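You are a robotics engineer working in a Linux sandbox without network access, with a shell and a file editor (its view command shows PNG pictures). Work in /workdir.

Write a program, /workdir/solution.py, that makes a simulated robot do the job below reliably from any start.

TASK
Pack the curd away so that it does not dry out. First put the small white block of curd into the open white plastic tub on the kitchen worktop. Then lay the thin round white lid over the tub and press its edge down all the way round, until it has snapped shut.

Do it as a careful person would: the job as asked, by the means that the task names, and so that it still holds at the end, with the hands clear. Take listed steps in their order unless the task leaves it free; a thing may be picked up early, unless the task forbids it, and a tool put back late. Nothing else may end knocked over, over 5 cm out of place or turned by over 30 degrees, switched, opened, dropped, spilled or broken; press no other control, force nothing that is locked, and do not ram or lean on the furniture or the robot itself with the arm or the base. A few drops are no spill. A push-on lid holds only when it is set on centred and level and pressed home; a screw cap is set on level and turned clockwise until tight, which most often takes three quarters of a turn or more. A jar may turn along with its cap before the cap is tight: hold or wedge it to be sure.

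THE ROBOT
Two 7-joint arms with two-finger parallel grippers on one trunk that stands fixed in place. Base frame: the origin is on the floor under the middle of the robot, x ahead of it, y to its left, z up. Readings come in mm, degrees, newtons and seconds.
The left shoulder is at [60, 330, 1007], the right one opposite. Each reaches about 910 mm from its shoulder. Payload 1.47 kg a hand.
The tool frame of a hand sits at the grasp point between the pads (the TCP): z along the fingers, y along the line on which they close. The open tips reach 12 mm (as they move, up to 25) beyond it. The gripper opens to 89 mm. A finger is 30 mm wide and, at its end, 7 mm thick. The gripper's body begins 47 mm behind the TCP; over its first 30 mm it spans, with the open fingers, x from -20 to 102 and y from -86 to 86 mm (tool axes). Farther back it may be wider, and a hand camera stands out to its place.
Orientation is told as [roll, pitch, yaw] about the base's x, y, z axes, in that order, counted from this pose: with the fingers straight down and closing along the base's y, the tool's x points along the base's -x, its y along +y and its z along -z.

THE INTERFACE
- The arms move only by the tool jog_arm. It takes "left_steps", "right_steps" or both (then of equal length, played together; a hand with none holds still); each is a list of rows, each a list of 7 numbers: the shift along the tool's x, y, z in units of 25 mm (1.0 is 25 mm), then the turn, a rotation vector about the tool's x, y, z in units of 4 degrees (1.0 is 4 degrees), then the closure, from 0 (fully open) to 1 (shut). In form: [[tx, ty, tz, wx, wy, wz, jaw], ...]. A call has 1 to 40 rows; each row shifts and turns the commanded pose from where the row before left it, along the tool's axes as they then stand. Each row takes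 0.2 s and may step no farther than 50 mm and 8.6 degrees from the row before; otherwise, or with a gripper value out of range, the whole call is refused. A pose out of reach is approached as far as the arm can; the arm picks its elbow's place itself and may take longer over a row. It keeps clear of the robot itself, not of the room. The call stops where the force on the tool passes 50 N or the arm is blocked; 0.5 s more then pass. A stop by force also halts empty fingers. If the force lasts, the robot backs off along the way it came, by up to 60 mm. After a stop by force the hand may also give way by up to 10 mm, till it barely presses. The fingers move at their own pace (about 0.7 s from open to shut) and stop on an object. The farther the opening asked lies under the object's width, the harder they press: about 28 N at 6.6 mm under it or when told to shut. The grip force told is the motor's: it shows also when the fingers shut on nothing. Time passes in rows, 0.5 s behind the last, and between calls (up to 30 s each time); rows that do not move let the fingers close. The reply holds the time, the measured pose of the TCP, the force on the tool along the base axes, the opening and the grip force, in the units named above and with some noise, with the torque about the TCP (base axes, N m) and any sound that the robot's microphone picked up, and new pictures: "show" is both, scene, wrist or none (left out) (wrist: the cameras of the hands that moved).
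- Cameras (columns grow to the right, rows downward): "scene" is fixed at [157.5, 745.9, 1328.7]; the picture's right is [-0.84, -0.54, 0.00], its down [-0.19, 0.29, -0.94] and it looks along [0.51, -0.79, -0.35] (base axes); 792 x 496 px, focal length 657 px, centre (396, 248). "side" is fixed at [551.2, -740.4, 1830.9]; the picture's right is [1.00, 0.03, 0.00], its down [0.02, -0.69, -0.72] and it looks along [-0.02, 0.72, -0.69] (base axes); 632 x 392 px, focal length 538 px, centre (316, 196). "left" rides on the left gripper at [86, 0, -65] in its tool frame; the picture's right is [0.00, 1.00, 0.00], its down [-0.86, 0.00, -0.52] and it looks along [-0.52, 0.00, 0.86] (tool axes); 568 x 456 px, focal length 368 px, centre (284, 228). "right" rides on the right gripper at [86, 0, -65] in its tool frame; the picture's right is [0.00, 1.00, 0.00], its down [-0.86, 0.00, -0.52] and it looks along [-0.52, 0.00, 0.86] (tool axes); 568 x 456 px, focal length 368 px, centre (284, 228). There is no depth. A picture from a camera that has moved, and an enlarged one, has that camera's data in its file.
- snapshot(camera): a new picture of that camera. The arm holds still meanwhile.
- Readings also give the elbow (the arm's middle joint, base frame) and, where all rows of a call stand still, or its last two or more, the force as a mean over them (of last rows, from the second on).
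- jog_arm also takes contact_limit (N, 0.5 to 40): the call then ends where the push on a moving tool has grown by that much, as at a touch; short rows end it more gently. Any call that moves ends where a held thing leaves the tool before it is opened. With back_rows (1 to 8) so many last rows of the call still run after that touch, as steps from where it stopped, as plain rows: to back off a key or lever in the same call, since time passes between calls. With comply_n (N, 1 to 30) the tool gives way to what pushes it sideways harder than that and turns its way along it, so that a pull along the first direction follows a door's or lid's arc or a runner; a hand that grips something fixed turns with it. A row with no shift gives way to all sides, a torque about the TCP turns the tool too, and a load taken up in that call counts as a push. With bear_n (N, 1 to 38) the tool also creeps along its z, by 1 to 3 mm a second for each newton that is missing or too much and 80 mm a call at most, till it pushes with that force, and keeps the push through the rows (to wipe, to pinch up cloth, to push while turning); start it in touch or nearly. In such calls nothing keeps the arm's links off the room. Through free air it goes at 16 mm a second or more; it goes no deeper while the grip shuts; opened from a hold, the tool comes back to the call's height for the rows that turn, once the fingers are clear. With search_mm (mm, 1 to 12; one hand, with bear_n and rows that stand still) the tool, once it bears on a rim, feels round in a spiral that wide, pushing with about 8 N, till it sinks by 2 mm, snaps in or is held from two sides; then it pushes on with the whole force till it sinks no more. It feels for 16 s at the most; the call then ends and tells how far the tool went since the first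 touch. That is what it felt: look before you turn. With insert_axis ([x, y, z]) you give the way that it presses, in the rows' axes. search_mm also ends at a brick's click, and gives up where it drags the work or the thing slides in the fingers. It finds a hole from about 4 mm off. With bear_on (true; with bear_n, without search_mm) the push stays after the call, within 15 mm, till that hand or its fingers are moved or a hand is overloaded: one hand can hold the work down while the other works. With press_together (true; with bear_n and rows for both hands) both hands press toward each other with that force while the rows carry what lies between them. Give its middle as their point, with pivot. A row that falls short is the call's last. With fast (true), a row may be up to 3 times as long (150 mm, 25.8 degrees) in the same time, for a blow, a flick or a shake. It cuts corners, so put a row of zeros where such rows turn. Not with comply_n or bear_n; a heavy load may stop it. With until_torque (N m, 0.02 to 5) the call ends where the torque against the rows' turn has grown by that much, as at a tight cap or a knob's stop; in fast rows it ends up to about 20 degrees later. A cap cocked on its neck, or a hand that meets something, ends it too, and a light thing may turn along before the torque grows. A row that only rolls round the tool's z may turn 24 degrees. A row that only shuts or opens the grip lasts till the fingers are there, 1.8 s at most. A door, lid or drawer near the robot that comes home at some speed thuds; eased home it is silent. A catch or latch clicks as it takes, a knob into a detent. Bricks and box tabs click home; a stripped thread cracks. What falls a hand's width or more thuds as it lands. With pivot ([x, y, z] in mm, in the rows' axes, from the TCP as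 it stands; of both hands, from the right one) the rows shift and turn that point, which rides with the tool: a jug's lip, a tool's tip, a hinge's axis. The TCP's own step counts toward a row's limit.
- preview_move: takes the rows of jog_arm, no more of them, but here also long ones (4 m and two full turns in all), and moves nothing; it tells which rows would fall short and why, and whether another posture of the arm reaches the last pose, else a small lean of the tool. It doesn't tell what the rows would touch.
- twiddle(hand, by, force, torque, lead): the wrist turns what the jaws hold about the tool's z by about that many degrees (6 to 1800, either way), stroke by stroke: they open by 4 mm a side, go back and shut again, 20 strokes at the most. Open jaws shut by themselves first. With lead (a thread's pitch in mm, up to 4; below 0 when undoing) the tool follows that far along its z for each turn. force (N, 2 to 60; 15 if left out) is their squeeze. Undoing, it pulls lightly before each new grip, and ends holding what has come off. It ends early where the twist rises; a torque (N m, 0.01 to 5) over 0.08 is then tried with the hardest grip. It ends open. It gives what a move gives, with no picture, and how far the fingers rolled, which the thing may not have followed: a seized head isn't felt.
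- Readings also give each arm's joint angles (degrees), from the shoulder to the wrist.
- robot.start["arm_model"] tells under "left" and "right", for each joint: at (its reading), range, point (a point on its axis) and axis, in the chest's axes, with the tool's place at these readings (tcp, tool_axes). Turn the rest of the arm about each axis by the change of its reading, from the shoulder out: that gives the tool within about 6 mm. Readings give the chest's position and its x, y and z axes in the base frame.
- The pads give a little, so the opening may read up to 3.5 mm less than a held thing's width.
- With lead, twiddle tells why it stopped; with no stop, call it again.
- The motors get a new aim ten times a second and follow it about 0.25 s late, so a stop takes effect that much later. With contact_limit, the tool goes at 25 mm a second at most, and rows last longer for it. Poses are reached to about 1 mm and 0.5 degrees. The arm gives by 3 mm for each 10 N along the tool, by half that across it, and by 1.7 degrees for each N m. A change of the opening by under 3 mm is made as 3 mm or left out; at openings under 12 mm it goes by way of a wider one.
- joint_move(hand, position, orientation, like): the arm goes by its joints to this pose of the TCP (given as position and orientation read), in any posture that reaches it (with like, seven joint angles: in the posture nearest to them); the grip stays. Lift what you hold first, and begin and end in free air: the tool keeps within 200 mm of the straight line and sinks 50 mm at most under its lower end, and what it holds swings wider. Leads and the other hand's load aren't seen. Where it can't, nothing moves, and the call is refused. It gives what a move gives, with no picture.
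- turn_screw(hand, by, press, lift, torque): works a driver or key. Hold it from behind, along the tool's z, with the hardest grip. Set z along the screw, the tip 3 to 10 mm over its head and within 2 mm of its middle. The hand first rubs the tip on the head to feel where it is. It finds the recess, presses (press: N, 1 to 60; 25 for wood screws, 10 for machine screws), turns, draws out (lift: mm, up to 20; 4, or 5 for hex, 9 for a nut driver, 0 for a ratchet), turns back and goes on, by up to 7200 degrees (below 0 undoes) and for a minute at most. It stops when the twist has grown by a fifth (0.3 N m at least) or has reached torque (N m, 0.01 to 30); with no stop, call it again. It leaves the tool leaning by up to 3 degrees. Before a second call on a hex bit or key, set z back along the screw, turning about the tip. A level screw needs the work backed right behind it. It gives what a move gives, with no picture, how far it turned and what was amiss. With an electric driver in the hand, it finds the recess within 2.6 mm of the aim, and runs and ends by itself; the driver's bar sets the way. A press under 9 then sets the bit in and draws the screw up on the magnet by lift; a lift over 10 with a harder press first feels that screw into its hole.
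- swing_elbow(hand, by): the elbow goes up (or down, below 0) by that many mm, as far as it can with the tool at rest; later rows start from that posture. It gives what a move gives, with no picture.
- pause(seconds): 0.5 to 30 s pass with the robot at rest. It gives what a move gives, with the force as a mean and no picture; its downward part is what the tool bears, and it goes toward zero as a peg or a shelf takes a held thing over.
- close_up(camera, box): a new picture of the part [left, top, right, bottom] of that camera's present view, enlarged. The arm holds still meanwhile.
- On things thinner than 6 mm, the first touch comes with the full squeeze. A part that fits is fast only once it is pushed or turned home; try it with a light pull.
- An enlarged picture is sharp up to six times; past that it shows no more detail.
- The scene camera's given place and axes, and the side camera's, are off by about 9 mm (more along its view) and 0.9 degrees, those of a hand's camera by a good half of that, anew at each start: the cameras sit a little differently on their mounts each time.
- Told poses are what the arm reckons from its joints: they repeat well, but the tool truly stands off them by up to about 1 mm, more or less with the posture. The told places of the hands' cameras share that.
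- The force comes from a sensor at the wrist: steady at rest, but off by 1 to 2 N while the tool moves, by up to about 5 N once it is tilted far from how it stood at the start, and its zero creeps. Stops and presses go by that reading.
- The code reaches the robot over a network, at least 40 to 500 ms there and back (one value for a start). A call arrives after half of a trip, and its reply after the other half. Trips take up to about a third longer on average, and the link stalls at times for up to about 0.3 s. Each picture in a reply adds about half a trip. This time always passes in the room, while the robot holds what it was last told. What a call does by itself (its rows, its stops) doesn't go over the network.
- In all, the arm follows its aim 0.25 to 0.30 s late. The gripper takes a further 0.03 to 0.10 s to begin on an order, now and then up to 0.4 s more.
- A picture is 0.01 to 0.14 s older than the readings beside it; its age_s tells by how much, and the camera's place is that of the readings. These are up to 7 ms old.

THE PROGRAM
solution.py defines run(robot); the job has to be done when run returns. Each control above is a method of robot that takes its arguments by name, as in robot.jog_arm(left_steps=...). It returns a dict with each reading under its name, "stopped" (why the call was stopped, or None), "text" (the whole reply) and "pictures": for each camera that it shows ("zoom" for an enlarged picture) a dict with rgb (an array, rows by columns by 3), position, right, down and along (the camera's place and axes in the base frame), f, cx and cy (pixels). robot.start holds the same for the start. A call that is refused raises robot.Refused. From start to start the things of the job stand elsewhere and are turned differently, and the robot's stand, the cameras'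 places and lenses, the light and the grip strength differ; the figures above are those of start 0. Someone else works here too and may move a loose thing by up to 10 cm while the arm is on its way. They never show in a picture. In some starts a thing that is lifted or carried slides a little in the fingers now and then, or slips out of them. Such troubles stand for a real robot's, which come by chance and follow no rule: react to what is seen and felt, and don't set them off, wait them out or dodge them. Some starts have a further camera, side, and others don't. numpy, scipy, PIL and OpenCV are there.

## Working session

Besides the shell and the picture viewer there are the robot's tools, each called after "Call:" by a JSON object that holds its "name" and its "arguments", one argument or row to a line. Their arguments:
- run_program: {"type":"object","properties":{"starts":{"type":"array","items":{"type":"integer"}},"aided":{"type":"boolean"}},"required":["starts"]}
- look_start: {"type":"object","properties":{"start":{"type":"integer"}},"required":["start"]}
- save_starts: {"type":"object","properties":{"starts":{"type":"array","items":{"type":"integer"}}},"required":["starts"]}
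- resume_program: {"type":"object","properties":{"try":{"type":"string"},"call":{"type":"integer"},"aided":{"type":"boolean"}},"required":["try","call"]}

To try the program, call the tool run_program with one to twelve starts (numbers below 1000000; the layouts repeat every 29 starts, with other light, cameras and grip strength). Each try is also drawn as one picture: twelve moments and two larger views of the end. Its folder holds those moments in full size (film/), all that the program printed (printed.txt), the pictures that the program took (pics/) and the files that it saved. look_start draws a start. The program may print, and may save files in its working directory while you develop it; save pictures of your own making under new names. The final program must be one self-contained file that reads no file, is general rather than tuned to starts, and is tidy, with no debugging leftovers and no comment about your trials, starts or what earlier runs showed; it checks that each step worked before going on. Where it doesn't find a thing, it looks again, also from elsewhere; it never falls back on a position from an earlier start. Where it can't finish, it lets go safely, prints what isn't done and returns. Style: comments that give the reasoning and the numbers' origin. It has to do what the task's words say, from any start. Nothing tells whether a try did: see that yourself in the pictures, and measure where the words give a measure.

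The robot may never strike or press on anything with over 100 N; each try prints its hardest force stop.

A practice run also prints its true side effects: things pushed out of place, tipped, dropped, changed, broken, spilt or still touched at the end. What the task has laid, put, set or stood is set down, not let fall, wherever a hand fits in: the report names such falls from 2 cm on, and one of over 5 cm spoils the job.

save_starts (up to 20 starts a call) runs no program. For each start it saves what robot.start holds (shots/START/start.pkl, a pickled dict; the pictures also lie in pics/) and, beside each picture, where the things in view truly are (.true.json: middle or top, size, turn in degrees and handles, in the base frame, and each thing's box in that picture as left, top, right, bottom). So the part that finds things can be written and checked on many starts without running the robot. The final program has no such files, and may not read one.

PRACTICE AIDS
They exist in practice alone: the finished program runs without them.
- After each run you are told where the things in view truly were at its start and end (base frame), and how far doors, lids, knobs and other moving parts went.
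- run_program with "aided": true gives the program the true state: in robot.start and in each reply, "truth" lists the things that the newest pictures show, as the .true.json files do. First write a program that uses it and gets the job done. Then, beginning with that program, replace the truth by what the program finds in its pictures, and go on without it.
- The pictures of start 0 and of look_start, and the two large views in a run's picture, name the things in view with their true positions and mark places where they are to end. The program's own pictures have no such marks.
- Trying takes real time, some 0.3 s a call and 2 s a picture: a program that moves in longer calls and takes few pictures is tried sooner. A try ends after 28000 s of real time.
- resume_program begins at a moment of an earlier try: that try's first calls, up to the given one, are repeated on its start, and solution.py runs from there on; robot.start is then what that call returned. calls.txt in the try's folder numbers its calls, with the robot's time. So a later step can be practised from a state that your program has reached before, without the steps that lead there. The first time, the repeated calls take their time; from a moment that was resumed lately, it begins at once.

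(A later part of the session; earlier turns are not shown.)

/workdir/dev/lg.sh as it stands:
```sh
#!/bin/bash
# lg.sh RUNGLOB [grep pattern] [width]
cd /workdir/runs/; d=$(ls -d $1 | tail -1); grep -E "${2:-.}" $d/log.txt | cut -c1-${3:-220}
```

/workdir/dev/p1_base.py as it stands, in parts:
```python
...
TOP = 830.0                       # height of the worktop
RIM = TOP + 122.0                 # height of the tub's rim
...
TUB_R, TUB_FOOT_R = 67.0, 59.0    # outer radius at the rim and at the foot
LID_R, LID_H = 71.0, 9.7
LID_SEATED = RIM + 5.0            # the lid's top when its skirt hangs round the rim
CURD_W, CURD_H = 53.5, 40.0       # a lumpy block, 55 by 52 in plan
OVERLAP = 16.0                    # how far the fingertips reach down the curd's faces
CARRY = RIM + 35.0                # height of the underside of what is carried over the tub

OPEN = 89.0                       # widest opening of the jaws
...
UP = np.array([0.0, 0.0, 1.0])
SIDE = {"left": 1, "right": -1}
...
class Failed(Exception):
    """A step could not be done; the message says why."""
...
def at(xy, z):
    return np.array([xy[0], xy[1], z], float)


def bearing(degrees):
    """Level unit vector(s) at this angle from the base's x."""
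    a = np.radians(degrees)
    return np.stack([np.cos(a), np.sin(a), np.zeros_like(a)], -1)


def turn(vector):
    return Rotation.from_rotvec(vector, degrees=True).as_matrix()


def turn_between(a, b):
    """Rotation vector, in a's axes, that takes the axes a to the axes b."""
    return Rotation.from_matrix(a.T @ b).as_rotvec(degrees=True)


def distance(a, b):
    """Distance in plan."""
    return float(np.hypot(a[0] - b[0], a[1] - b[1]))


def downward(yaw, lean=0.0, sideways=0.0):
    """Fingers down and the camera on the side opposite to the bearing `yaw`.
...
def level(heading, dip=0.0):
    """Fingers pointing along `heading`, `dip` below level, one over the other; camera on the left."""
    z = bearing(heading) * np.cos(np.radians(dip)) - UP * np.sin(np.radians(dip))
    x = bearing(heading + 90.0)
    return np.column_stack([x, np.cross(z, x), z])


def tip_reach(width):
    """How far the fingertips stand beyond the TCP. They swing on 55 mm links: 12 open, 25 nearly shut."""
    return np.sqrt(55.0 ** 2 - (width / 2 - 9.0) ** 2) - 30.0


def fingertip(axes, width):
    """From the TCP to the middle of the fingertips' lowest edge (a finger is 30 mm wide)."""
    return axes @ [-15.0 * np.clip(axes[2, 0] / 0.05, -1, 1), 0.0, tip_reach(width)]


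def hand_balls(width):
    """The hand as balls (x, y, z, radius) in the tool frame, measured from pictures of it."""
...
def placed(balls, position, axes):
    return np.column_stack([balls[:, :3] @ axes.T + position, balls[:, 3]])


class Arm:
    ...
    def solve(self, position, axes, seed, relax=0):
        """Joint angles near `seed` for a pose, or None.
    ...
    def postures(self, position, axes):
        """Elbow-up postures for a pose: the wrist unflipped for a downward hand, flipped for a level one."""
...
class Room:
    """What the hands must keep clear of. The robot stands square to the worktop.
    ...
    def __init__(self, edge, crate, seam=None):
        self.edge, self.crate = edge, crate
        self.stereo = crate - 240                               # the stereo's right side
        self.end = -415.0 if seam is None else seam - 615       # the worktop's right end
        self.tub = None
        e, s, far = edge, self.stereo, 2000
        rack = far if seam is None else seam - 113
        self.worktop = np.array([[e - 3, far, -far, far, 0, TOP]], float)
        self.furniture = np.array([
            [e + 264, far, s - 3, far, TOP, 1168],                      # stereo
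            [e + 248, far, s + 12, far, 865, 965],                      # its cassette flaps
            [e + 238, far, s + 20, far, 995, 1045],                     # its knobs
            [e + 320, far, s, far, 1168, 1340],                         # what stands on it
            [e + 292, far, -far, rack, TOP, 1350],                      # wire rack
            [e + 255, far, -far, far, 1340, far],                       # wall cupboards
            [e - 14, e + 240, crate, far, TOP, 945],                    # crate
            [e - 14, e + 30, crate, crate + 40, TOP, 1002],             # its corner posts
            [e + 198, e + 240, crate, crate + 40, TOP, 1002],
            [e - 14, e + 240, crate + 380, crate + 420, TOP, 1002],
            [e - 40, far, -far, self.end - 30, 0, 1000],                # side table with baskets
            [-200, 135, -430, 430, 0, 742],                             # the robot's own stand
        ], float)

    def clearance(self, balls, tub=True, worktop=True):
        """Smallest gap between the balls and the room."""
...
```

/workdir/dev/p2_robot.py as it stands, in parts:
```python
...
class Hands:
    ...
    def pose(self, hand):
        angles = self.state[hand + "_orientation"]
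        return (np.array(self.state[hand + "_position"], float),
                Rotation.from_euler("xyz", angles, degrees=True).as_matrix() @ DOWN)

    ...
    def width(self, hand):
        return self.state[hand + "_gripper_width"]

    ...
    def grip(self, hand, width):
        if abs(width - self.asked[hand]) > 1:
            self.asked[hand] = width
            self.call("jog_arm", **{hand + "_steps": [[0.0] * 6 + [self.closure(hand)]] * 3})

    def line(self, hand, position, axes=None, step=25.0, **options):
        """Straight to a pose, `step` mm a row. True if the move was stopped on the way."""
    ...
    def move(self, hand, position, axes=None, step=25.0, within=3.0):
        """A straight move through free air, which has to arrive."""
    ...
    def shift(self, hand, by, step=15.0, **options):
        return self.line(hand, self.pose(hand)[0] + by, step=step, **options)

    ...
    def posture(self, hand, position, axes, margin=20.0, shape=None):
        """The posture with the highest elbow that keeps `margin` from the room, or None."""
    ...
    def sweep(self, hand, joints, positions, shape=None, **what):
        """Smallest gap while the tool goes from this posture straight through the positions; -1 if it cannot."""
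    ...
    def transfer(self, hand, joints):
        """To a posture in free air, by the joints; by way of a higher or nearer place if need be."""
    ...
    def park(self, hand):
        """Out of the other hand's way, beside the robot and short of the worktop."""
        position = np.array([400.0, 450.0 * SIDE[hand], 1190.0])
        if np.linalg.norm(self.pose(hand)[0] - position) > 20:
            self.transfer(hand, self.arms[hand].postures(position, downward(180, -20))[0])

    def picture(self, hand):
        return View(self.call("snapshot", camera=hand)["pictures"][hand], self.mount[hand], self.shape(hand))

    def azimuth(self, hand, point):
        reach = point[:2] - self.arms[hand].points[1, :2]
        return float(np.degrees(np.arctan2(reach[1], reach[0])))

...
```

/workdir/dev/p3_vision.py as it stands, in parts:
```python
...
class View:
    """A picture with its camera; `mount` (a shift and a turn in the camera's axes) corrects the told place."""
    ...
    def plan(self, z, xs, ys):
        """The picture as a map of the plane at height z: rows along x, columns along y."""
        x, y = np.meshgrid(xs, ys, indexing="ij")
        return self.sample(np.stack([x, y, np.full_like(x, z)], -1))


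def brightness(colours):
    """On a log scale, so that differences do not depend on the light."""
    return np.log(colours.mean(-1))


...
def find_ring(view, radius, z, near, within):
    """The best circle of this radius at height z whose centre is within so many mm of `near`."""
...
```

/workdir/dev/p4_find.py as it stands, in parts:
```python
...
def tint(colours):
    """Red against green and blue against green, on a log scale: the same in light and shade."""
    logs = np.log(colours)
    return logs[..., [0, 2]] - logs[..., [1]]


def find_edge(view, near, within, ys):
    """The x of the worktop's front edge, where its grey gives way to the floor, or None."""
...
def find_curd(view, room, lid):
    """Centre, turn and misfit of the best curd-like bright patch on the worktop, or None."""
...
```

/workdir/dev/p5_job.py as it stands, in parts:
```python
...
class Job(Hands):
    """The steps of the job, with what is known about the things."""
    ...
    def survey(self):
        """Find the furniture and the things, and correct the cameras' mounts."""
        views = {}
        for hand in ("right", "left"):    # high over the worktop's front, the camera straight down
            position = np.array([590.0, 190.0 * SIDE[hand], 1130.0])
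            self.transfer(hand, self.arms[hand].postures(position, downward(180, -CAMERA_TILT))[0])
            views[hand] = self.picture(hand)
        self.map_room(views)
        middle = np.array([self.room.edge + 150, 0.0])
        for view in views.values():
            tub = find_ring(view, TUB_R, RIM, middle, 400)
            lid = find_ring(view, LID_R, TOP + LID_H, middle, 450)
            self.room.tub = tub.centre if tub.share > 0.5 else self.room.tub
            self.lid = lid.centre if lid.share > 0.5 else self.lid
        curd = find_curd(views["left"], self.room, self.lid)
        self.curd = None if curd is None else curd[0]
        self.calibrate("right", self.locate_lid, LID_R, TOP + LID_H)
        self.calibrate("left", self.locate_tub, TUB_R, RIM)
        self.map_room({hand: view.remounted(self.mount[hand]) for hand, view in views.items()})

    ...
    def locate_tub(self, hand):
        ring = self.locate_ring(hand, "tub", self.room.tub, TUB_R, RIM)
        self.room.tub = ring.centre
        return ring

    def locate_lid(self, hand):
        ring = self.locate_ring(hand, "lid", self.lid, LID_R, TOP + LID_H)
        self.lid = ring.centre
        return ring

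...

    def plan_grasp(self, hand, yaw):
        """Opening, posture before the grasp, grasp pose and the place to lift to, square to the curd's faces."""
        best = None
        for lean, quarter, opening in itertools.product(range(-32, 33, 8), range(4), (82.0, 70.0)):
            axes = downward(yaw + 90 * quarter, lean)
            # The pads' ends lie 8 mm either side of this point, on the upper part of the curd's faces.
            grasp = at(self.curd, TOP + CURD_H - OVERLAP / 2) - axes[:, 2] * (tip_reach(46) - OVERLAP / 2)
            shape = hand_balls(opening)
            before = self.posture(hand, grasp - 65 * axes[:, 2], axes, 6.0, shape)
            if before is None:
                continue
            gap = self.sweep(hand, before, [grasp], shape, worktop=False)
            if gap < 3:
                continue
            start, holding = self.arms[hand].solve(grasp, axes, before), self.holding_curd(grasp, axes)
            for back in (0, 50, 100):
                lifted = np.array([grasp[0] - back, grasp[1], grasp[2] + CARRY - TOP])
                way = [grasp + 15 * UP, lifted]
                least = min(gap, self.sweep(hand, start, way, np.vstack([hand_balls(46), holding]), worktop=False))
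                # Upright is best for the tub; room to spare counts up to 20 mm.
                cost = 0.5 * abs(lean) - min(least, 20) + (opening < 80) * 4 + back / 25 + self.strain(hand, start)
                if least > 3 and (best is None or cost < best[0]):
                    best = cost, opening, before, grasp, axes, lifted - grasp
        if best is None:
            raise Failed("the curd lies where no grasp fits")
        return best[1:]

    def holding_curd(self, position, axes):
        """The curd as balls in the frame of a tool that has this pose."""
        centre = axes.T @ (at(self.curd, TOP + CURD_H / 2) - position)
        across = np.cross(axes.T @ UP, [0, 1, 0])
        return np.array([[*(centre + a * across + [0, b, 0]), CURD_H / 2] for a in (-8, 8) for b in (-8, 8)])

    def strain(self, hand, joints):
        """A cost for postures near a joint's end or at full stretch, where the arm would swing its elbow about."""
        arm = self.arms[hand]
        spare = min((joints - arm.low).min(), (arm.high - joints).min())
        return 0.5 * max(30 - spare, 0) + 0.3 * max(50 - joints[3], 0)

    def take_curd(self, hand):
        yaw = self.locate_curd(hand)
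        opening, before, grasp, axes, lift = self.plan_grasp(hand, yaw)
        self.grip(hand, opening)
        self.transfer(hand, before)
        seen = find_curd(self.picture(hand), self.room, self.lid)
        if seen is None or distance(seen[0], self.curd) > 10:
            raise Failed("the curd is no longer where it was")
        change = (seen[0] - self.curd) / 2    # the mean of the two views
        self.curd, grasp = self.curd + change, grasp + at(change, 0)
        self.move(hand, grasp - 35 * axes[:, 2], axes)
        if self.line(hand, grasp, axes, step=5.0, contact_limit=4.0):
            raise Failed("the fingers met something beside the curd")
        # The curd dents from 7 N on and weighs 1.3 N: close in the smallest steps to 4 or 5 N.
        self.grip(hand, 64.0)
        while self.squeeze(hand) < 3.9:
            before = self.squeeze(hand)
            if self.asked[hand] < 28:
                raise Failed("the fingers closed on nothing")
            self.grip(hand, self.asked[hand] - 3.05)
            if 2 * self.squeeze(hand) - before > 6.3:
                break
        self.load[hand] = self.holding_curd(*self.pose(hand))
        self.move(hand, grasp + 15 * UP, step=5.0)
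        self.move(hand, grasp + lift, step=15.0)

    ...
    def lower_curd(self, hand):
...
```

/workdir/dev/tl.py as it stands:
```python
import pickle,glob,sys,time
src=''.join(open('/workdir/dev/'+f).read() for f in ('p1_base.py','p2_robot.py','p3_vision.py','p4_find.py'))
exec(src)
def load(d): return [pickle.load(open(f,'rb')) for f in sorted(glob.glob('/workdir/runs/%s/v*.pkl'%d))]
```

View /tmp/m.png

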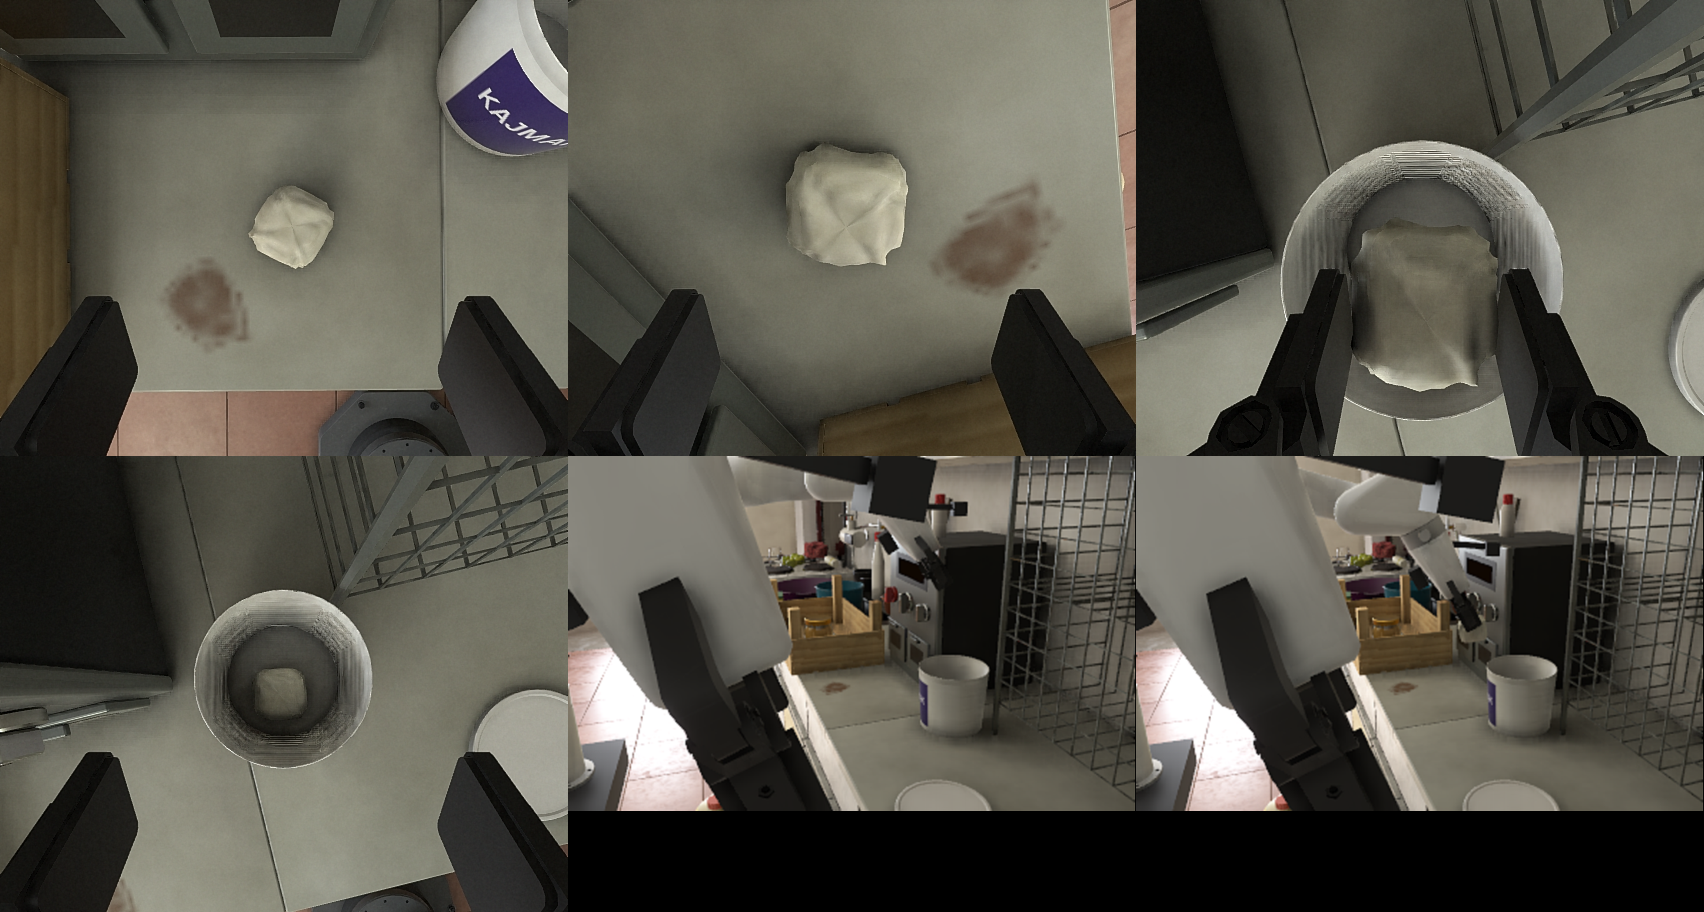

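```bash
cd /workdir/dev; sed -i "s/'p4_find.py'))/'p4_find.py','p5_job.py'))/" tl.py; cat >> tl.py <<'E'
def vw(v,mount=None): return View(v['picture'],v['mount'] if mount is None else mount,v['shape'])
def rm(v):
    r=Room(v['room'][0],v['room'][1],v['room'][2]+615); r.tub=v['room'][3]; return r
np.set_printoptions(precision=2,suppress=True,linewidth=200)
E
cat > t11.py <<'E'
exec(open('/workdir/dev/tl.py').read())
for d,e in (('014_start20',570),('014_start5',520)):
    V=load(d); M={v['hand']:v['mount'] for v in V}
    for v in V[:3]:
        w=vw(v,M[v['hand']]); xs=np.arange(e-8,e+10,1.); c=w.plan(TOP,xs,w.position[1]+np.arange(-100,100,4.))
        print(v['hand'],np.nanmedian(brightness(c),1)); print('     ',np.nanmedian(tint(c)[...,0],1))
E
python3 t11.py
```

```text
right [4.61 4.61 4.6  4.6  4.61 4.61 4.61 4.6  4.6  4.6  4.6  4.61 4.61 4.6  4.61 4.6  4.63 4.75]
      [0.26 0.26 0.27 0.27 0.27 0.26 0.26 0.26 0.26 0.26 0.26 0.26 0.26 0.27 0.26 0.25 0.21 0.15]
left [4.6  4.6  4.6  4.6  4.6  4.6  4.6  4.6  4.59 4.59 4.57 4.62 4.83 4.98 4.97 4.93 4.92 4.92]
      [ 0.24  0.24  0.24  0.24  0.24  0.24  0.24  0.24  0.24  0.24  0.23  0.18  0.09  0.04  0.01 -0.   -0.   -0.  ]
right [4.54 4.54 4.45 4.44 4.46 4.46 4.47 4.49 4.51 4.52 4.54 4.56 4.58 4.58 4.59 4.6  4.76 5.05]
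      [0.27 0.26 0.26 0.27 0.27 0.27 0.27 0.26 0.26 0.27 0.27 0.26 0.26 0.26 0.26 0.23 0.14 0.05]
right [4.56 4.56 4.56 4.55 4.55 4.55 4.54 4.54 4.57 4.76 5.02 5.01 4.94 4.91 4.9  4.89 4.9  4.9 ]
      [0.25 0.25 0.25 0.25 0.26 0.25 0.25 0.24 0.2  0.12 0.05 0.02 0.01 0.01 0.01 0.01 0.01 0.01]
left [4.57 4.55 4.55 4.52 4.51 4.5  4.49 4.48 4.47 4.47 4.46 4.55 4.88 5.02 4.96 4.9  4.89 4.89]
      [0.27 0.27 0.28 0.28 0.28 0.28 0.28 0.28 0.28 0.27 0.26 0.2  0.1  0.05 0.03 0.02 0.02 0.02]
right [4.32 4.32 4.33 4.33 4.34 4.35 4.35 4.52 4.93 4.93 4.86 4.85 4.85 4.85 4.85 4.85 4.85 4.85]
      [0.25 0.25 0.25 0.25 0.25 0.25 0.22 0.11 0.04 0.02 0.01 0.01 0.01 0.01 0.01 0.01 0.01 0.01]
```

```bash
cd /workdir/dev; cat > t12.py <<'E'
exec(open('/workdir/dev/tl.py').read())
for d in sys.argv[1:]:
    V=load(d); M={v['hand']:v['mount'] for v in V}; T=V[-1]['truth']
    for v in V[:10]:
        w=vw(v,M[v['hand']]); out=[]
        for name,r,z in (('cream tub cap',LID_R,TOP+LID_H),('cream tub',TUB_R,RIM)):
            c=np.array(T[name]['centre'][:2]); g=find_ring(w,r,z,c,20)
            if g.share>0.4: out.append((name[-3:],g.centre-c,round(g.scale,3),round(g.share,2)))
        print(v['hand'],w.position.round(),out,find_edge(w,545,120,w.position[1]+np.arange(-100,100,4.)))
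E
python3 t12.py 014_start20 014_start5
```

```text
right [ 632. -191. 1231.] [('cap', array([4.52, 2.45]), np.float64(0.996), 1.0)] 579.0
left [ 626.  189. 1223.] [('cap', array([-1.19,  1.01]), np.float64(0.981), 0.47)] 573.5
right [ 686.  -98. 1120.] [('cap', array([1.91, 0.18]), np.float64(0.988), 1.0)] 578.0
right [ 647. -113. 1117.] [('cap', array([2.24, 0.04]), np.float64(0.989), 1.0)] 578.0
right [ 646. -114. 1117.] [('cap', array([1.03, 0.08]), np.float64(0.989), 1.0)] 576.5
right [ 585. -137. 1100.] [('cap', array([2.03, 0.14]), np.float64(0.992), 1.0)] 576.5
left [ 713.  428. 1264.] [] 574.0
left [ 713.  258. 1264.] [('tub', array([-1.24,  0.19]), np.float64(0.995), 0.96)] 574.0
left [ 821.  143. 1225.] [('tub', array([-0.87, -0.13]), np.float64(0.998), 1.0)] None
left [ 784.  146. 1222.] [('tub', array([-0.94, -0.1 ]), np.float64(1.0), 1.0)] None
right [ 631. -190. 1230.] [('cap', array([-0.36,  3.98]), np.float64(1.029), 1.0)] 520.5
left [ 631.  191. 1225.] [('tub', array([-2.88, -1.48]), np.float64(1.005), 0.42)] 523.0
right [ 631. -196. 1120.] [('cap', array([-1.07,  4.07]), np.float64(1.043), 1.0)] 518.5
right [ 592. -205. 1117.] [('cap', array([2.76, 4.07]), np.float64(1.046), 1.0)] 522.0
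right [ 592. -205. 1118.] [('cap', array([-3.68,  1.28]), np.float64(1.042), 1.0)] 516.0
right [ 527. -220. 1100.] [('cap', array([-1.15,  4.31]), np.float64(1.044), 1.0)] 517.0
left [ 662.  319. 1267.] [] 524.0
left [ 662.  151. 1266.] [('tub', array([-3.03, -0.58]), np.float64(1.006), 0.74)] 523.0
left [ 570.   21. 1227.] [('cap', array([-3.94, -1.81]), np.float64(0.982), 0.9), ('tub', array([-1.22, -1.22]), np.float64(1.0), 1.0)] None
left [ 539.   41. 1225.] [('cap', array([-3.75, -0.59]), np.float64(0.98), 0.6), ('tub', array([-1.21, -1.1 ]), np.float64(1.001), 0.98)] None
```

```bash
cd /workdir/dev; python3 - <<'E'
s=open('p1_base.py').read()
for a,b in (("e + 264","e + 262"),("e + 248","e + 245"),("e + 238","e + 235"),("e + 292","e + 290"),("e + 255","e + 250"),("e - 14","e - 17"),("e + 240","e + 237"),("e + 198","e + 195"),("e + 30, crate","e + 27, crate"),("[[e - 3, far","[[e - 1, far")):
    assert a in s,a; s=s.replace(a,b)
open('p1_base.py','w').write(s)
s=open('p5_job.py').read()
a=s.index("        for view in views.values():\n            tub = find_ring"); b=s.index("        curd = find_curd(views")
s=s[:a]+'''        tub, lid = (max((find_ring(view, radius, z, middle, 450) for view in views.values()),
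                        key=lambda ring: ring.share) for radius, z in ((TUB_R, RIM), (LID_R, TOP + LID_H)))
        self.room.tub = tub.centre if tub.share > 0.33 else None    # first guesses: each gets a closer look
        self.lid = lid.centre if lid.share > 0.33 else None
'''+s[b:]
a=s.index("    def plan_grasp"); b=s.index("    def holding_curd")
s=s[:a]+'''    def plan_grasp(self, hand, yaw):
        """Opening, posture before the grasp, grasp pose and the lift after it.

        Best is an upright hand square to the curd's faces with room all round; in a corner the
        hand may lean, stand a little askew and open less.
        """
        options = []
        for lean, quarter, askew, spare in itertools.product(
                range(-48, 49, 8), range(4), (0, -12, 12, -24, 24), (13.0, 8.0)):
            axes = downward(yaw + 90 * quarter + askew, lean)
            opening = min(CURD_W + 0.45 * abs(askew) + 2 * spare + 2, OPEN)
            # The middle of the pads' last 16 mm goes on the upper part of the curd's faces.
            grasp = at(self.curd, TOP + CURD_H - OVERLAP / 2) - axes[:, 2] * (tip_reach(46) - OVERLAP / 2)
            gap = self.room.clearance(placed(hand_balls(opening), grasp, axes), worktop=False)
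            if gap > 2:
                options.append((0.4 * abs(lean) + 0.5 * abs(askew) - spare, gap, opening, grasp, axes))
        best = None
        for cost, gap, opening, grasp, axes in sorted(options, key=lambda o: o[0] - min(o[1], 20)):
            if best is not None and cost - min(gap, 20) > best[0]:
                break
            shape = hand_balls(opening)
            before = self.posture(hand, grasp - 65 * axes[:, 2], axes, 4.0, shape)
            gap = -1 if before is None else self.sweep(hand, before, [grasp], shape, worktop=False)
            if gap < 2:
                continue
            start = self.arms[hand].solve(grasp, axes, before)
            shape = np.vstack([hand_balls(46), self.holding_curd(grasp, axes)])
            for back in (0, 50, 100):
                lift = (CARRY - TOP) * UP - back * bearing(self.azimuth(hand, grasp))
                least = min(gap, self.sweep(hand, start, [grasp + 15 * UP, grasp + lift], shape, worktop=False))
                total = cost - min(least, 20) + back / 50 + self.strain(hand, start)
                if least > 2 and (best is None or total < best[0]):
                    best = total, opening, before, grasp, axes, lift
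        if best is None:
            raise Failed("the curd lies where no grasp fits")
        return best[1:]

'''+s[b:]
s=s.replace("        self.grip(hand, 64.0)\n","        self.grip(hand, opening - 14)\n")
s+='''    # ---- the lid

    def upright(self, hand, spot, width, yaws, way):
        """Posture and axes that put the fingertips on `spot`, with the most room along `way` (shifts from there)."""
        best, shape = None, hand_balls(width)
        for lean, yaw in itertools.product((8, -8, 16, -16, 24, -24, 32, -32, 40, -40), yaws):
            if best is not None and 0.5 * abs(lean) - 20 > best[0]:
                break
            axes = downward(yaw, lean)
            position = spot - fingertip(axes, width)
            joints = self.posture(hand, position + way[0], axes, 4.0, shape)
            if joints is None:
                continue
            gap = self.sweep(hand, joints, [position + shift for shift in way[1:]], shape, worktop=False,
                             tub=spot[2] < RIM - 30)
            cost = 0.5 * abs(lean) - min(gap, 20) + self.strain(hand, joints)
            if gap > 3 and (best is None or cost < best[0]):
                best = cost, joints, axes
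        if best is None:
            raise Failed(f"the {hand} hand does not fit at {np.round(spot[:2])}")
        return best[1:]

    def draw_lid_to_edge(self):
        """Slide the lid under two fingertips until about 40 mm of it stand over the worktop's edge."""
        room = self.room
        for _ in range(6):
            view = self.locate_lid("right").view
            edge = find_edge(view, room.edge, 25.0, self.lid[1] + np.r_[-150:-80:2.0, 80:150:2.0])
            self.edge_at_lid = room.edge if edge is None or abs(edge - room.edge) > 8 else edge
            apart = max(room.tub[1] - self.lid[1], 0)
            clear = distance(at((self.edge_at_lid + 35, self.lid[1]), 0), room.tub) > LID_R + TUB_R + 20
            if clear and self.lid[0] < self.edge_at_lid + 40:
                return
            # Aimed 26 mm inside the edge, since the fingers slip a little on the lid; clear of the tub.
            goal = np.array([self.edge_at_lid + 26, self.lid[1]])
            while distance(goal, room.tub) < LID_R + TUB_R + 35:
                goal[1] -= 5
            least = min(distance(self.lid, room.tub) - 2, LID_R + TUB_R + 5)
            for swerve in (0, 15, 30, 45, 60, 75, 90):
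                pull = turn(UP * swerve) @ at(goal - self.lid, 0)
                if min(distance(self.lid + part * pull[:2], room.tub) for part in np.linspace(0, 1, 12)) > least:
                    break
            spot = at(self.lid, TOP + LID_H)
            joints, axes = self.upright("right", spot, 40.0, range(0, 360, 30), [50 * UP, 0 * UP, pull, pull + 50 * UP])
            self.grip("right", 40.0)
            self.transfer("right", joints)
            touch = spot - fingertip(axes, 40.0)
            self.move("right", touch + 10 * UP, axes)
            self.line("right", touch - 8 * UP, axes, step=2.0, contact_limit=3.0)
            if abs(self.pose("right")[0][2] - touch[2]) < 5:    # else the fingers are not on the lid
                self.shift("right", pull, step=5.0, bear_n=5.0)
            self.shift("right", 55 * UP)
        raise Failed("the lid does not come to the worktop's edge")

    def pinch_lid(self):
        """Take the overhanging part between level fingers and lift it."""
        best, shape = None, hand_balls(35.0)
        for heading in range(-40, 41, 5):
            axes = level(heading)
            pinch = at(self.lid, TOP + LID_H / 2) - axes[:, 2] * (LID_R - BITE + tip_reach(LID_H))
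            joints = self.posture("right", pinch - 50 * axes[:, 2], axes, 5.0, shape)
            if joints is None:
                continue
            below = shape[(shape @ np.r_[axes[2], 0]) < 0]
            gap = min(self.sweep("right", joints, [pinch, pinch + (CARRY - TOP) * UP], shape, worktop=False),
                      self.room.clearance(placed(below, pinch, axes)))
            cost = 0.2 * abs(heading) - min(gap, 15) + self.strain("right", joints)
            if gap > 3 and (best is None or cost < best[0]):
                best = cost, joints, pinch, axes
        if best is None:
            raise Failed("the lid lies where no pinch fits")
        _, joints, pinch, axes = best
        self.grip("right", 35.0)
        self.transfer("right", joints)
        if self.line("right", pinch, axes, step=5.0, contact_limit=5.0):
            raise Failed("the fingers met something before the lid")
        self.move("right", pinch, axes, within=1.2)
        self.grip("right", 0.0)
        self.check_lid_held()
        self.move("right", pinch + 25 * UP, axes, step=6.0)
        self.move("right", pinch + (CARRY - TOP) * UP, axes, step=15.0)

    def check_lid_held(self):
        if not 5 < self.width("right") < 14:
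            raise Failed("the lid is not between the fingers")

    def lay_lid(self):
        """Hook the lid's far edge over the rim, let go and draw the fingers out."""
        hand, arm = "right", self.arms["right"]
        self.locate_tub("left")
        position, axes = self.pose(hand)
        held = np.array([0, 0, LID_R - BITE + tip_reach(LID_H)])    # the lid's middle in the tool frame
        heading = self.plan_laying(held)
        axes = level(heading)
        over = at(self.room.tub, CARRY + LID_H / 2)
        self.move(hand, over - axes @ held, axes, step=15.0)
        self.check_lid_held()
        position, axes = self.pose(hand)
        ring = find_ring(self.picture("left"), LID_R, position[2] + LID_H / 2, self.room.tub, 40)
        if ring.share < 0.5:
            raise Failed("the lid is not to be seen in the fingers")
        held = axes.T @ (at(ring.centre, position[2]) - position)
        print('held', held, ring.share, ring.scale)
        axes = level(heading, DIP)
        tips = axes[:, 2] * tip_reach(LID_H)
        # The lower finger, 7 mm thick, has to stay above the rim when it has opened.
        laid = at(self.room.tub + OVERSHOOT * bearing(heading)[:2] - (axes @ held)[:2], RIM + 17 - tips[2])
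        self.move(hand, laid + 15 * UP, axes, step=6.0, within=1.5)
        self.move(hand, laid, axes, step=3.0, within=1.5)
        self.grip(hand, 16.0)
        self.shift(hand, -30 * bearing(heading), step=2.0)
        self.shift(hand, -40 * bearing(heading) + 30 * UP)

    def plan_laying(self, held):
        """The heading from which the level hand best reaches the tub."""
        arm, best = self.arms["right"], None
        start, now = self.pose("right")
        for heading in range(-40, 61, 5):
            axes = level(heading)
            over = at(self.room.tub, CARRY + LID_H / 2) - axes @ held
            joints, gap = self.joints("right"), np.inf
            for part in np.linspace(0, 1, 10)[1:]:
                joints = arm.solve(start + part * (over - start), now @ turn(part * turn_between(now, axes)), joints)
                if joints is None:
                    break
                gap = min(gap, self.gap("right", joints, tub=False))
            if joints is None:
                continue
            gap = min(gap, self.sweep("right", joints, [over - 25 * UP, over - 25 * UP - 70 * axes[:, 2]], tub=False))
            cost = 0.1 * np.linalg.norm(turn_between(now, axes)) - min(gap, 25) + self.strain("right", joints)
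            if gap > 5 and (best is None or cost < best[0]):
                best = cost, heading
        if best is None:
            raise Failed("the tub stands where the lid cannot be brought")
        return best[1]

    def press(self, hand, offset, yaw, force):
        """Press straight down with both open fingertips, `offset` from the lid's middle toward `yaw`.

        Gives the height of the lid there.
        """
        spot = at(self.room.tub, LID_SEATED) + offset * bearing(yaw)
        joints, axes = self.upright(hand, spot, OPEN, (yaw, yaw + 180), [30 * UP, -8 * UP])
        self.transfer(hand, joints)
        touch = spot - fingertip(axes, OPEN)
        self.move(hand, touch + 10 * UP, axes)
        met = self.line(hand, touch - 28 * UP, axes, step=1.0, contact_limit=force)
        height = self.pose(hand)[0][2] + fingertip(axes, OPEN)[2]
        self.move(hand, touch + 30 * UP, axes, step=12.0, within=12.0)
        return height if met else None


'''
open('p5_job.py','w').write(s)
s=open('p1_base.py').read()
s=s.replace("CARRY = RIM","BITE = 10.0                       # how far they reach in over the lid's edge\nDIP = 7.0                         # the lid's slope when its far edge lies on the rim and a finger is under the near one\nOVERSHOOT = 5.0                   # it is laid this far beyond the middle, so that the far skirt drops outside the rim\nCARRY = RIM")
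open('p1_base.py','w').write(s)
E
cat > e11.py <<'E'
def run(robot):
    b = Job(robot)
    b.survey()
    print('room', b.room.edge, b.room.crate, b.room.end + 615, 'mounts', np.round(b.mount['left'], 1), np.round(b.mount['right'], 1))
    b.locate_tub('left')
    b.take_curd('left'); b.lower_curd('left')
    b.locate_tub('left')
    b.draw_lid_to_edge(); b.pinch_lid(); b.lay_lid(); b.picture('left'); b.park('right')
    yaw = b.azimuth('left', b.room.tub)
    print(b.press('left', 0, yaw, 26), b.snapped)
    for a in (-30, 0, 30, 150, 180, 210): print(round(b.press('left', 40, yaw + a, 26), 1), end=' ')
E
./mk.sh p1_base.py p2_robot.py p3_vision.py p4_find.py p5_job.py dbg.py e11.py
```

```text
(no output)
```

Call:
{"name": "run_program", "arguments": {
  "starts": [5],
  "aided": true
}}

```text
start 5: the program crashed; ended at 39 s after 28 calls; force stops 0; side effects: none; picture: runs/015_start5/film.png
truly, at the start (base frame, mm): curd block middle [820.0, 85.0, 850.0], turned -23.0 degrees; cream tub middle [575.0, 26.0, 891.0], turned 180.0 degrees
truly, at the end (base frame, mm): curd block middle [820.0, 85.0, 850.0], turned -23.0 degrees; cream tub middle [575.0, 26.0, 891.0], turned 180.0 degrees; stereo tuning knob middle [777.0, 189.0, 1020.0], turned to 0.0 degrees (shut 0.0, open 270.0); far cassette flap middle [781.0, 219.0, 911.0], turned to -0.0 degrees (shut 0.0, open 38.0); stereo volume knob middle [778.0, 284.0, 1020.0], turned to 0.0 degrees (shut 0.0, open 240.0); stereo middle [919.0, 284.0, 998.0], turned -90.0 degrees; near cassette flap middle [781.0, 349.0, 911.0], turned to -0.0 degrees (shut 0.0, open 38.0); stereo power knob middle [777.0, 379.0, 1020.0], turned to 0.0 degrees (shut 0.0, open 70.0); middle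 kitchen drawer middle [708.0, 110.0, 725.0], slid to 0.0 (shut 0.0, open 343.0); cream tub cap middle [630.0, -200.0, 835.0], turned 180.0 degrees
truly, parts that move: stereo tuning knob turns from 0 (shut) to 270 (open) degrees: 0 at the start, 0 to 0 on the way, 0 at the end; far kitchen drawer slides from 0 (shut) to 343 (open) mm: 0 at the start, 0 to 0 on the way, 0 at the end; stereo volume knob turns from 0 (shut) to 240 (open) degrees: 0 at the start, 0 to 0 on the way, 0 at the end; stereo power knob turns from 0 (shut) to 70 (open) degrees: 0 at the start, 0 to 0 on the way, 0 at the end; far cassette flap turns from 0 (shut) to 38 (open) degrees: -0 at the start, -0 to -0 on the way, -0 at the end; near cassette flap turns from 0 (shut) to 38 (open) degrees: -0 at the start, -0 to -0 on the way, -0 at the end; middle kitchen drawer slides from 0 (shut) to 343 (open) mm: 0 at the start, 0 to 0 on the way, 0 at the end
room 524.25 384.0 98.0 mounts [-2.  -1.8  4.5  0.1 -0.1 -0. ] [ 3.4 -0.8 11.8  0.   0.2 -0. ]
Traceback (most recent call last):
  File "solution.py", line 1087, in run
    b.take_curd('left'); b.lower_curd('left')
    ~~~~~~~~~~~^^^^^^^^
  File "solution.py", line 818, in take_curd
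    opening, before, grasp, axes, lift = self.plan_grasp(hand, yaw)
                                         ~~~~~~~~~~~~~~~^^^^^^^^^^^
  File "solution.py", line 801, in plan_grasp
    raise Failed("the curd lies where no grasp fits")
<run_path>.Failed: the curd lies where no grasp fits
```

```bash
cd /workdir/dev; cat >> tl.py <<'E'
class Fake:
    Refused=KeyError
    def __init__(s,n): s.start=pickle.load(open('/workdir/shots/%d/start.pkl'%n,'rb'))
E
cat > t13.py <<'E'
exec(open('/workdir/dev/tl.py').read())
v=load('015_start5')[-1]; j=Job(Fake(5)); j.room=rm(v); j.curd=v['curd']
f=find_curd(vw(v),j.room,v['lid']); print(f); j.curd=f[0]; yaw=f[1]
from PIL import Image; Image.fromarray(v['picture']['rgb']).save('/tmp/a.png')
res=[]
for lean,q,ask in itertools.product(range(-56,57,8),range(4),(0,-12,12,-24,24)):
    axes=downward(yaw+90*q+ask,lean); op=CURD_W+.45*abs(ask)+18
    g=at(j.curd,TOP+32)-axes[:,2]*(tip_reach(46)-8)
    b=placed(hand_balls(op),g,axes); gap=j.room.clearance(b,worktop=False)
    if gap>-4:
        ps=j.arms['left'].postures(g-65*axes[:,2],axes)
        print(lean,(yaw+90*q+ask),round(gap,1),[round(j.gap('left',p,hand_balls(op)),1) for p in ps],[p.round() for p in ps])
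E
python3 t13.py
```

```text
(array([818.23,  84.38]), 69.0, 1.8610740847824285)
-56 237.0 -2.0 [] []
-48 183.0 -0.5 [-0.8] [array([ 37.,  37., -22.,  93., -44.,  10.,  68.])]
-48 237.0 1.4 [] []
-48 225.0 -3.7 [7.0] [array([ 39.,  70., -17.,  30., -33.,  73.,  87.])]
-48 339.0 -1.7 [] []
-40 237.0 -1.2 [] []
-40 225.0 1.6 [] []
-32 237.0 1.9 [] []
-32 225.0 7.6 [] []
-32 327.0 -3.3 [] []
-24 225.0 0.6 [] []
-24 327.0 0.8 [] []
-24 315.0 -3.1 [] []
0 69.0 -2.3 [] []
0 57.0 0.5 [] []
0 45.0 5.1 [] []
8 69.0 11.2 [] []
8 57.0 13.3 [] []
8 45.0 11.2 [] []
8 135.0 -0.4 [] []
16 69.0 6.3 [] []
16 57.0 15.8 [] []
16 45.0 13.0 [] []
24 57.0 8.8 [] []
24 45.0 14.2 [] []
24 147.0 0.8 [] []
32 57.0 1.9 [] []
32 45.0 7.6 [] []
32 147.0 -3.3 [] []
40 57.0 -1.2 [] []
40 45.0 1.6 [] []
48 57.0 1.4 [] []
48 45.0 -3.7 [7.0] [array([ 38.,  70., -15.,  30., -34.,  73., -93.])]
48 159.0 -1.7 [] []
48 363.0 -0.5 [-16.5, -16.3] [array([  34.,   37.,  -18.,   93.,  -49.,   12., -108.]), array([ 73.,  66., -68.,  90.,  73.,  22., 169.])]
56 57.0 -2.0 [] []
```

View /tmp/a.png

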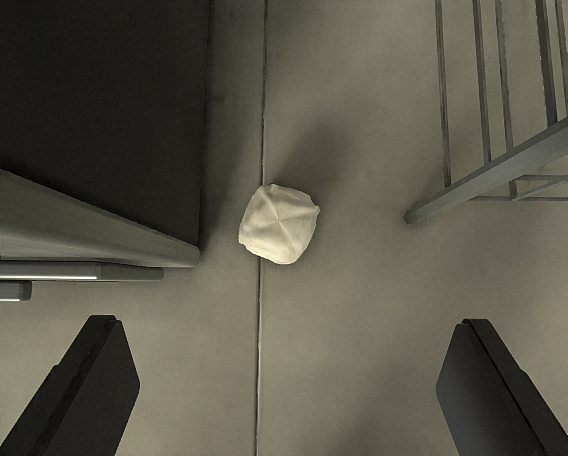

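```bash
cd /workdir/dev; python3 - <<'E'
s=open('p5_job.py').read()
s=s.replace('''        for lean, quarter, askew, spare in itertools.product(
                range(-48, 49, 8), range(4), (0, -12, 12, -24, 24), (13.0, 8.0)):
            axes = downward(yaw + 90 * quarter + askew, lean)
''','''        for lean, sideways, quarter, askew, spare in itertools.product(
                range(-48, 49, 8), (0, -10, 10), range(4), (0, -12, 12, -24, 24), (13.0, 8.0)):
            axes = downward(yaw + 90 * quarter + askew, lean, sideways)
''').replace("options.append((0.4 * abs(lean) + 0.5 * abs(askew) - spare, gap,","options.append((0.4 * abs(lean) + abs(sideways) + 0.5 * abs(askew) - spare, gap,")
s=s.replace('''            grasp = at(self.curd, TOP + CURD_H - OVERLAP / 2) - axes[:, 2] * (tip_reach(46) - OVERLAP / 2)
''','''            grasp = (at(self.curd, TOP + CURD_H - OVERLAP / 2 - 0.3 * abs(sideways))
                     - axes[:, 2] * (tip_reach(46) - OVERLAP / 2))
''')
open('p5_job.py','w').write(s)
E
cat > t14.py <<'E'
exec(open('/workdir/dev/tl.py').read())
def desc(axes):
    yaw=np.degrees(np.arctan2(-axes[0,1],axes[1,1])); return 'yaw %.0f lean %.0f side %.0f'%(yaw,np.degrees(np.arcsin(axes[:,2]@bearing(yaw))),np.degrees(np.arcsin(axes[2,1])))
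v=load('015_start5')[-1]; j=Job(Fake(5)); j.room=rm(v); j.curd=np.array([818.2,84.4])
for h in SIDE:
    t=time.time()
    try:
        op,before,g,axes,lift=j.plan_grasp(h,69); print(h,op,before.round(),desc(axes),lift,j.room.clearance(placed(hand_balls(op),g,axes),worktop=False),time.time()-t)
    except Failed as e: print(h,e,time.time()-t)
E
python3 t14.py
```

```text
left 89.0 [  27.   56.   -5.   45.  -17.   62. -102.] yaw 45 lean 24 side -10 [-47.48  15.68 157.  ] 11.681026052407844 0.495358943939209
right the curd lies where no grasp fits 0.7513861656188965
```

```bash
cd /workdir/dev; cat > t15.py <<'E'
exec(open('/workdir/dev/tl.py').read())
rng=np.random.default_rng(0); j=Job(Fake(5)); bad=[];n=0;T=[]
while n<120:
    e=rng.choice([525,575]); seam=rng.choice([0,100,150,200]); crate=seam+rng.uniform(170,295)
    j.room=Room(e,crate,seam); j.room.tub=np.array([e+rng.uniform(55,200),seam+rng.uniform(-130,30)])
    j.curd=np.array([e+rng.uniform(30,310),rng.uniform(-60,crate)])
    if j.room.clearance(np.array([[*j.curd,850,33]]),worktop=False)<15: continue
    n+=1; t=time.time(); yaw=rng.uniform(0,90)
    try: j.plan_grasp('left',yaw)
    except Failed as ex: print('e+%.0f y %.0f'%(j.curd[0]-e,j.curd[1]),e,'crate-%.0f stereo%+.0f rack%+.0f tub %.0f'%(crate-j.curd[1],j.curd[1]-j.room.stereo,j.curd[1]-seam+113,distance(j.curd,j.room.tub)),round(yaw),round(time.time()-t,1))
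    T.append(time.time()-t)
print(np.mean(T),max(T))
E
python3 t15.py; ./mk.sh p1_base.py p2_robot.py p3_vision.py p4_find.py p5_job.py dbg.py e11.py
```

```text
e+177 y 73 575 crate-296 stereo-56 rack+36 tub 120 44 0.8
e+218 y 38 575 crate-405 stereo-165 rack-49 tub 132 52 0.4
e+242 y -8 525 crate-394 stereo-154 rack-45 tub 135 22 0.2
e+121 y 309 575 crate-62 stereo+178 rack+222 tub 120 0 0.2
e+290 y 84 575 crate-301 stereo-61 rack+97 tub 145 29 0.2
e+298 y -20 525 crate-295 stereo-55 rack+93 tub 221 34 0.4
e+158 y 138 575 crate-60 stereo+180 rack+251 tub 145 82 0.2
e+241 y 55 575 crate-296 stereo-56 rack+18 tub 141 61 0.2
e+210 y 23 575 crate-332 stereo-92 rack+36 tub 145 32 1.0
e+295 y 112 525 crate-292 stereo-52 rack+75 tub 192 11 0.2
0.3321279565493266 2.233008623123169
```

Call:
{"name": "run_program", "arguments": {
  "starts": [5],
  "aided": true
}}

```text
start 5: the program crashed; ended at 70 s after 50 calls; force stops 0; side effects: none; picture: runs/016_start5/film.png
truly, at the start (base frame, mm): curd block middle [820.0, 85.0, 850.0], turned -23.0 degrees; cream tub middle [575.0, 26.0, 891.0], turned 180.0 degrees
truly, at the end (base frame, mm): curd block middle [900.0, 60.0, 850.0], turned -21.0 degrees; cream tub middle [575.0, 26.0, 891.0], turned 180.0 degrees; far cassette flap middle [781.0, 219.0, 911.0], turned to -0.0 degrees (shut 0.0, open 38.0); middle kitchen drawer middle [708.0, 110.0, 725.0], slid to 0.0 (shut 0.0, open 343.0); stereo tuning knob middle [777.0, 189.0, 1020.0], turned to 0.0 degrees (shut 0.0, open 270.0); stereo volume knob middle [778.0, 284.0, 1020.0], turned to 0.0 degrees (shut 0.0, open 240.0); stereo middle [919.0, 284.0, 998.0], turned -90.0 degrees; near cassette flap middle [781.0, 349.0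, 911.0], turned to -0.0 degrees (shut 0.0, open 38.0); stereo power knob middle [777.0, 379.0, 1020.0], turned to 0.0 degrees (shut 0.0, open 70.0); cream tub cap middle [630.0, -200.0, 835.0], turned 180.0 degrees; far kitchen drawer middle [707.0, -310.0, 725.0], slid to 0.0 (shut 0.0, open 343.0)
truly, parts that move: stereo tuning knob turns from 0 (shut) to 270 (open) degrees: 0 at the start, 0 to 0 on the way, 0 at the end; far kitchen drawer slides from 0 (shut) to 343 (open) mm: 0 at the start, 0 to 0 on the way, 0 at the end; stereo volume knob turns from 0 (shut) to 240 (open) degrees: 0 at the start, 0 to 0 on the way, 0 at the end; stereo power knob turns from 0 (shut) to 70 (open) degrees: 0 at the start, 0 to 0 on the way, 0 at the end; far cassette flap turns from 0 (shut) to 38 (open) degrees: -0 at the start, -0 to -0 on the way, -0 at the end; near cassette flap turns from 0 (shut) to 38 (open) degrees: -0 at the start, -0 to -0 on the way, -0 at the end; middle kitchen drawer slides from 0 (shut) to 343 (open) mm: 0 at the start, 0 to 0 on the way, 0 at the end
room 524.25 382.0 98.0 mounts [-1.8 -2.1  4.5  0.1 -0.1 -0. ] [ 3.4 -0.8 11.9  0.   0.2 -0.1]
Traceback (most recent call last):
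  File "solution.py", line 1088, in run
    b.take_curd('left'); b.lower_curd('left')
    ~~~~~~~~~~~^^^^^^^^
  File "solution.py", line 835, in take_curd
    raise Failed("the fingers closed on nothing")
<run_path>.Failed: the fingers closed on nothing
```

```bash
cd /workdir/dev; ./lg.sh 016_start5 . 190 | grep -v '^     q' | sed -n '27,38p' | sed 's/<module>>//; s/ | tub.*//'
```

```text
27 locate>look>transfer l t41 p 750.5,78.3,1022.6 o 0.0,39.0,180.0 F 0.1,0.1,-0.1 w 88.9 ff 0.0  | ock 820.0,85.0,850.0 t0 y-23.0
28 locate>look>picture l t41 p 750.5,78.3,1022.6 o 0.0,39.0,180.0 F 0.1,0.1,-0.1 w 88.9 ff 0.0  | ock 820.0,85.0,850.0 t0 y-23.0
29 run>take_curd>transfer l t45 p 654.1,72.0,1070.8 o -10.9,-23.8,46.4 F 0.4,0.1,0.4 w 88.9 ff 0.1  | ock 820.0,85.0,850.0 t0 y-23.0
30 run>take_curd>transfer l t46 p 785.5,71.9,931.6 o -10.8,-23.7,46.5 F 0.2,0.0,0.0 w 88.9 ff 0.1  | ock 829.0,82.0,850.0 t0 y-23.0
31 run>take_curd>picture l t46 p 785.5,71.9,931.6 o -10.8,-23.7,46.5 F 0.2,0.0,0.0 w 88.9 ff 0.1  | ock 839.0,79.0,850.0 t0 y-22.0
32 take_curd>move>line l t48 p 798.5,75.0,903.8 o -10.9,-23.8,46.5 F 0.1,0.0,0.0 w 88.9 ff 0.0  | ock 900.0,60.0,850.0 t0 y-21.0
33 run>take_curd>line l t50 p 812.9,80.1,872.0 o -11.0,-23.2,46.2 F 0.1,0.0,0.1 w 88.9 ff 0.0  | ock 900.0,60.0,850.0 t0 y-21.0
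34 run>take_curd>grip l t51 p 812.9,80.0,872.1 o -11.0,-23.2,46.2 F 0.2,-0.2,0.3 w 74.9 ff 0.1  | ock 900.0,60.0,850.0 t0 y-21.0
35 run>take_curd>grip l t52 p 812.9,80.0,872.1 o -11.0,-23.2,46.2 F 0.2,0.0,0.1 w 72.2 ff 0.1  | ock 900.0,60.0,850.0 t0 y-21.0
36 run>take_curd>grip l t54 p 812.9,80.0,872.1 o -11.0,-23.2,46.2 F 0.3,0.1,0.2 w 68.6 ff 0.0  | ock 900.0,60.0,850.0 t0 y-21.0
37 run>take_curd>grip l t55 p 812.9,80.0,872.1 o -11.0,-23.2,46.2 F 0.2,0.0,0.0 w 65.9 ff 0.0  | ock 900.0,60.0,850.0 t0 y-21.0
38 run>take_curd>grip l t56 p 812.9,80.0,872.1 o -11.0,-23.2,46.2 F 0.0,0.1,0.2 w 62.8 ff 0.1  | ock 900.0,60.0,850.0 t0 y-21.0
```

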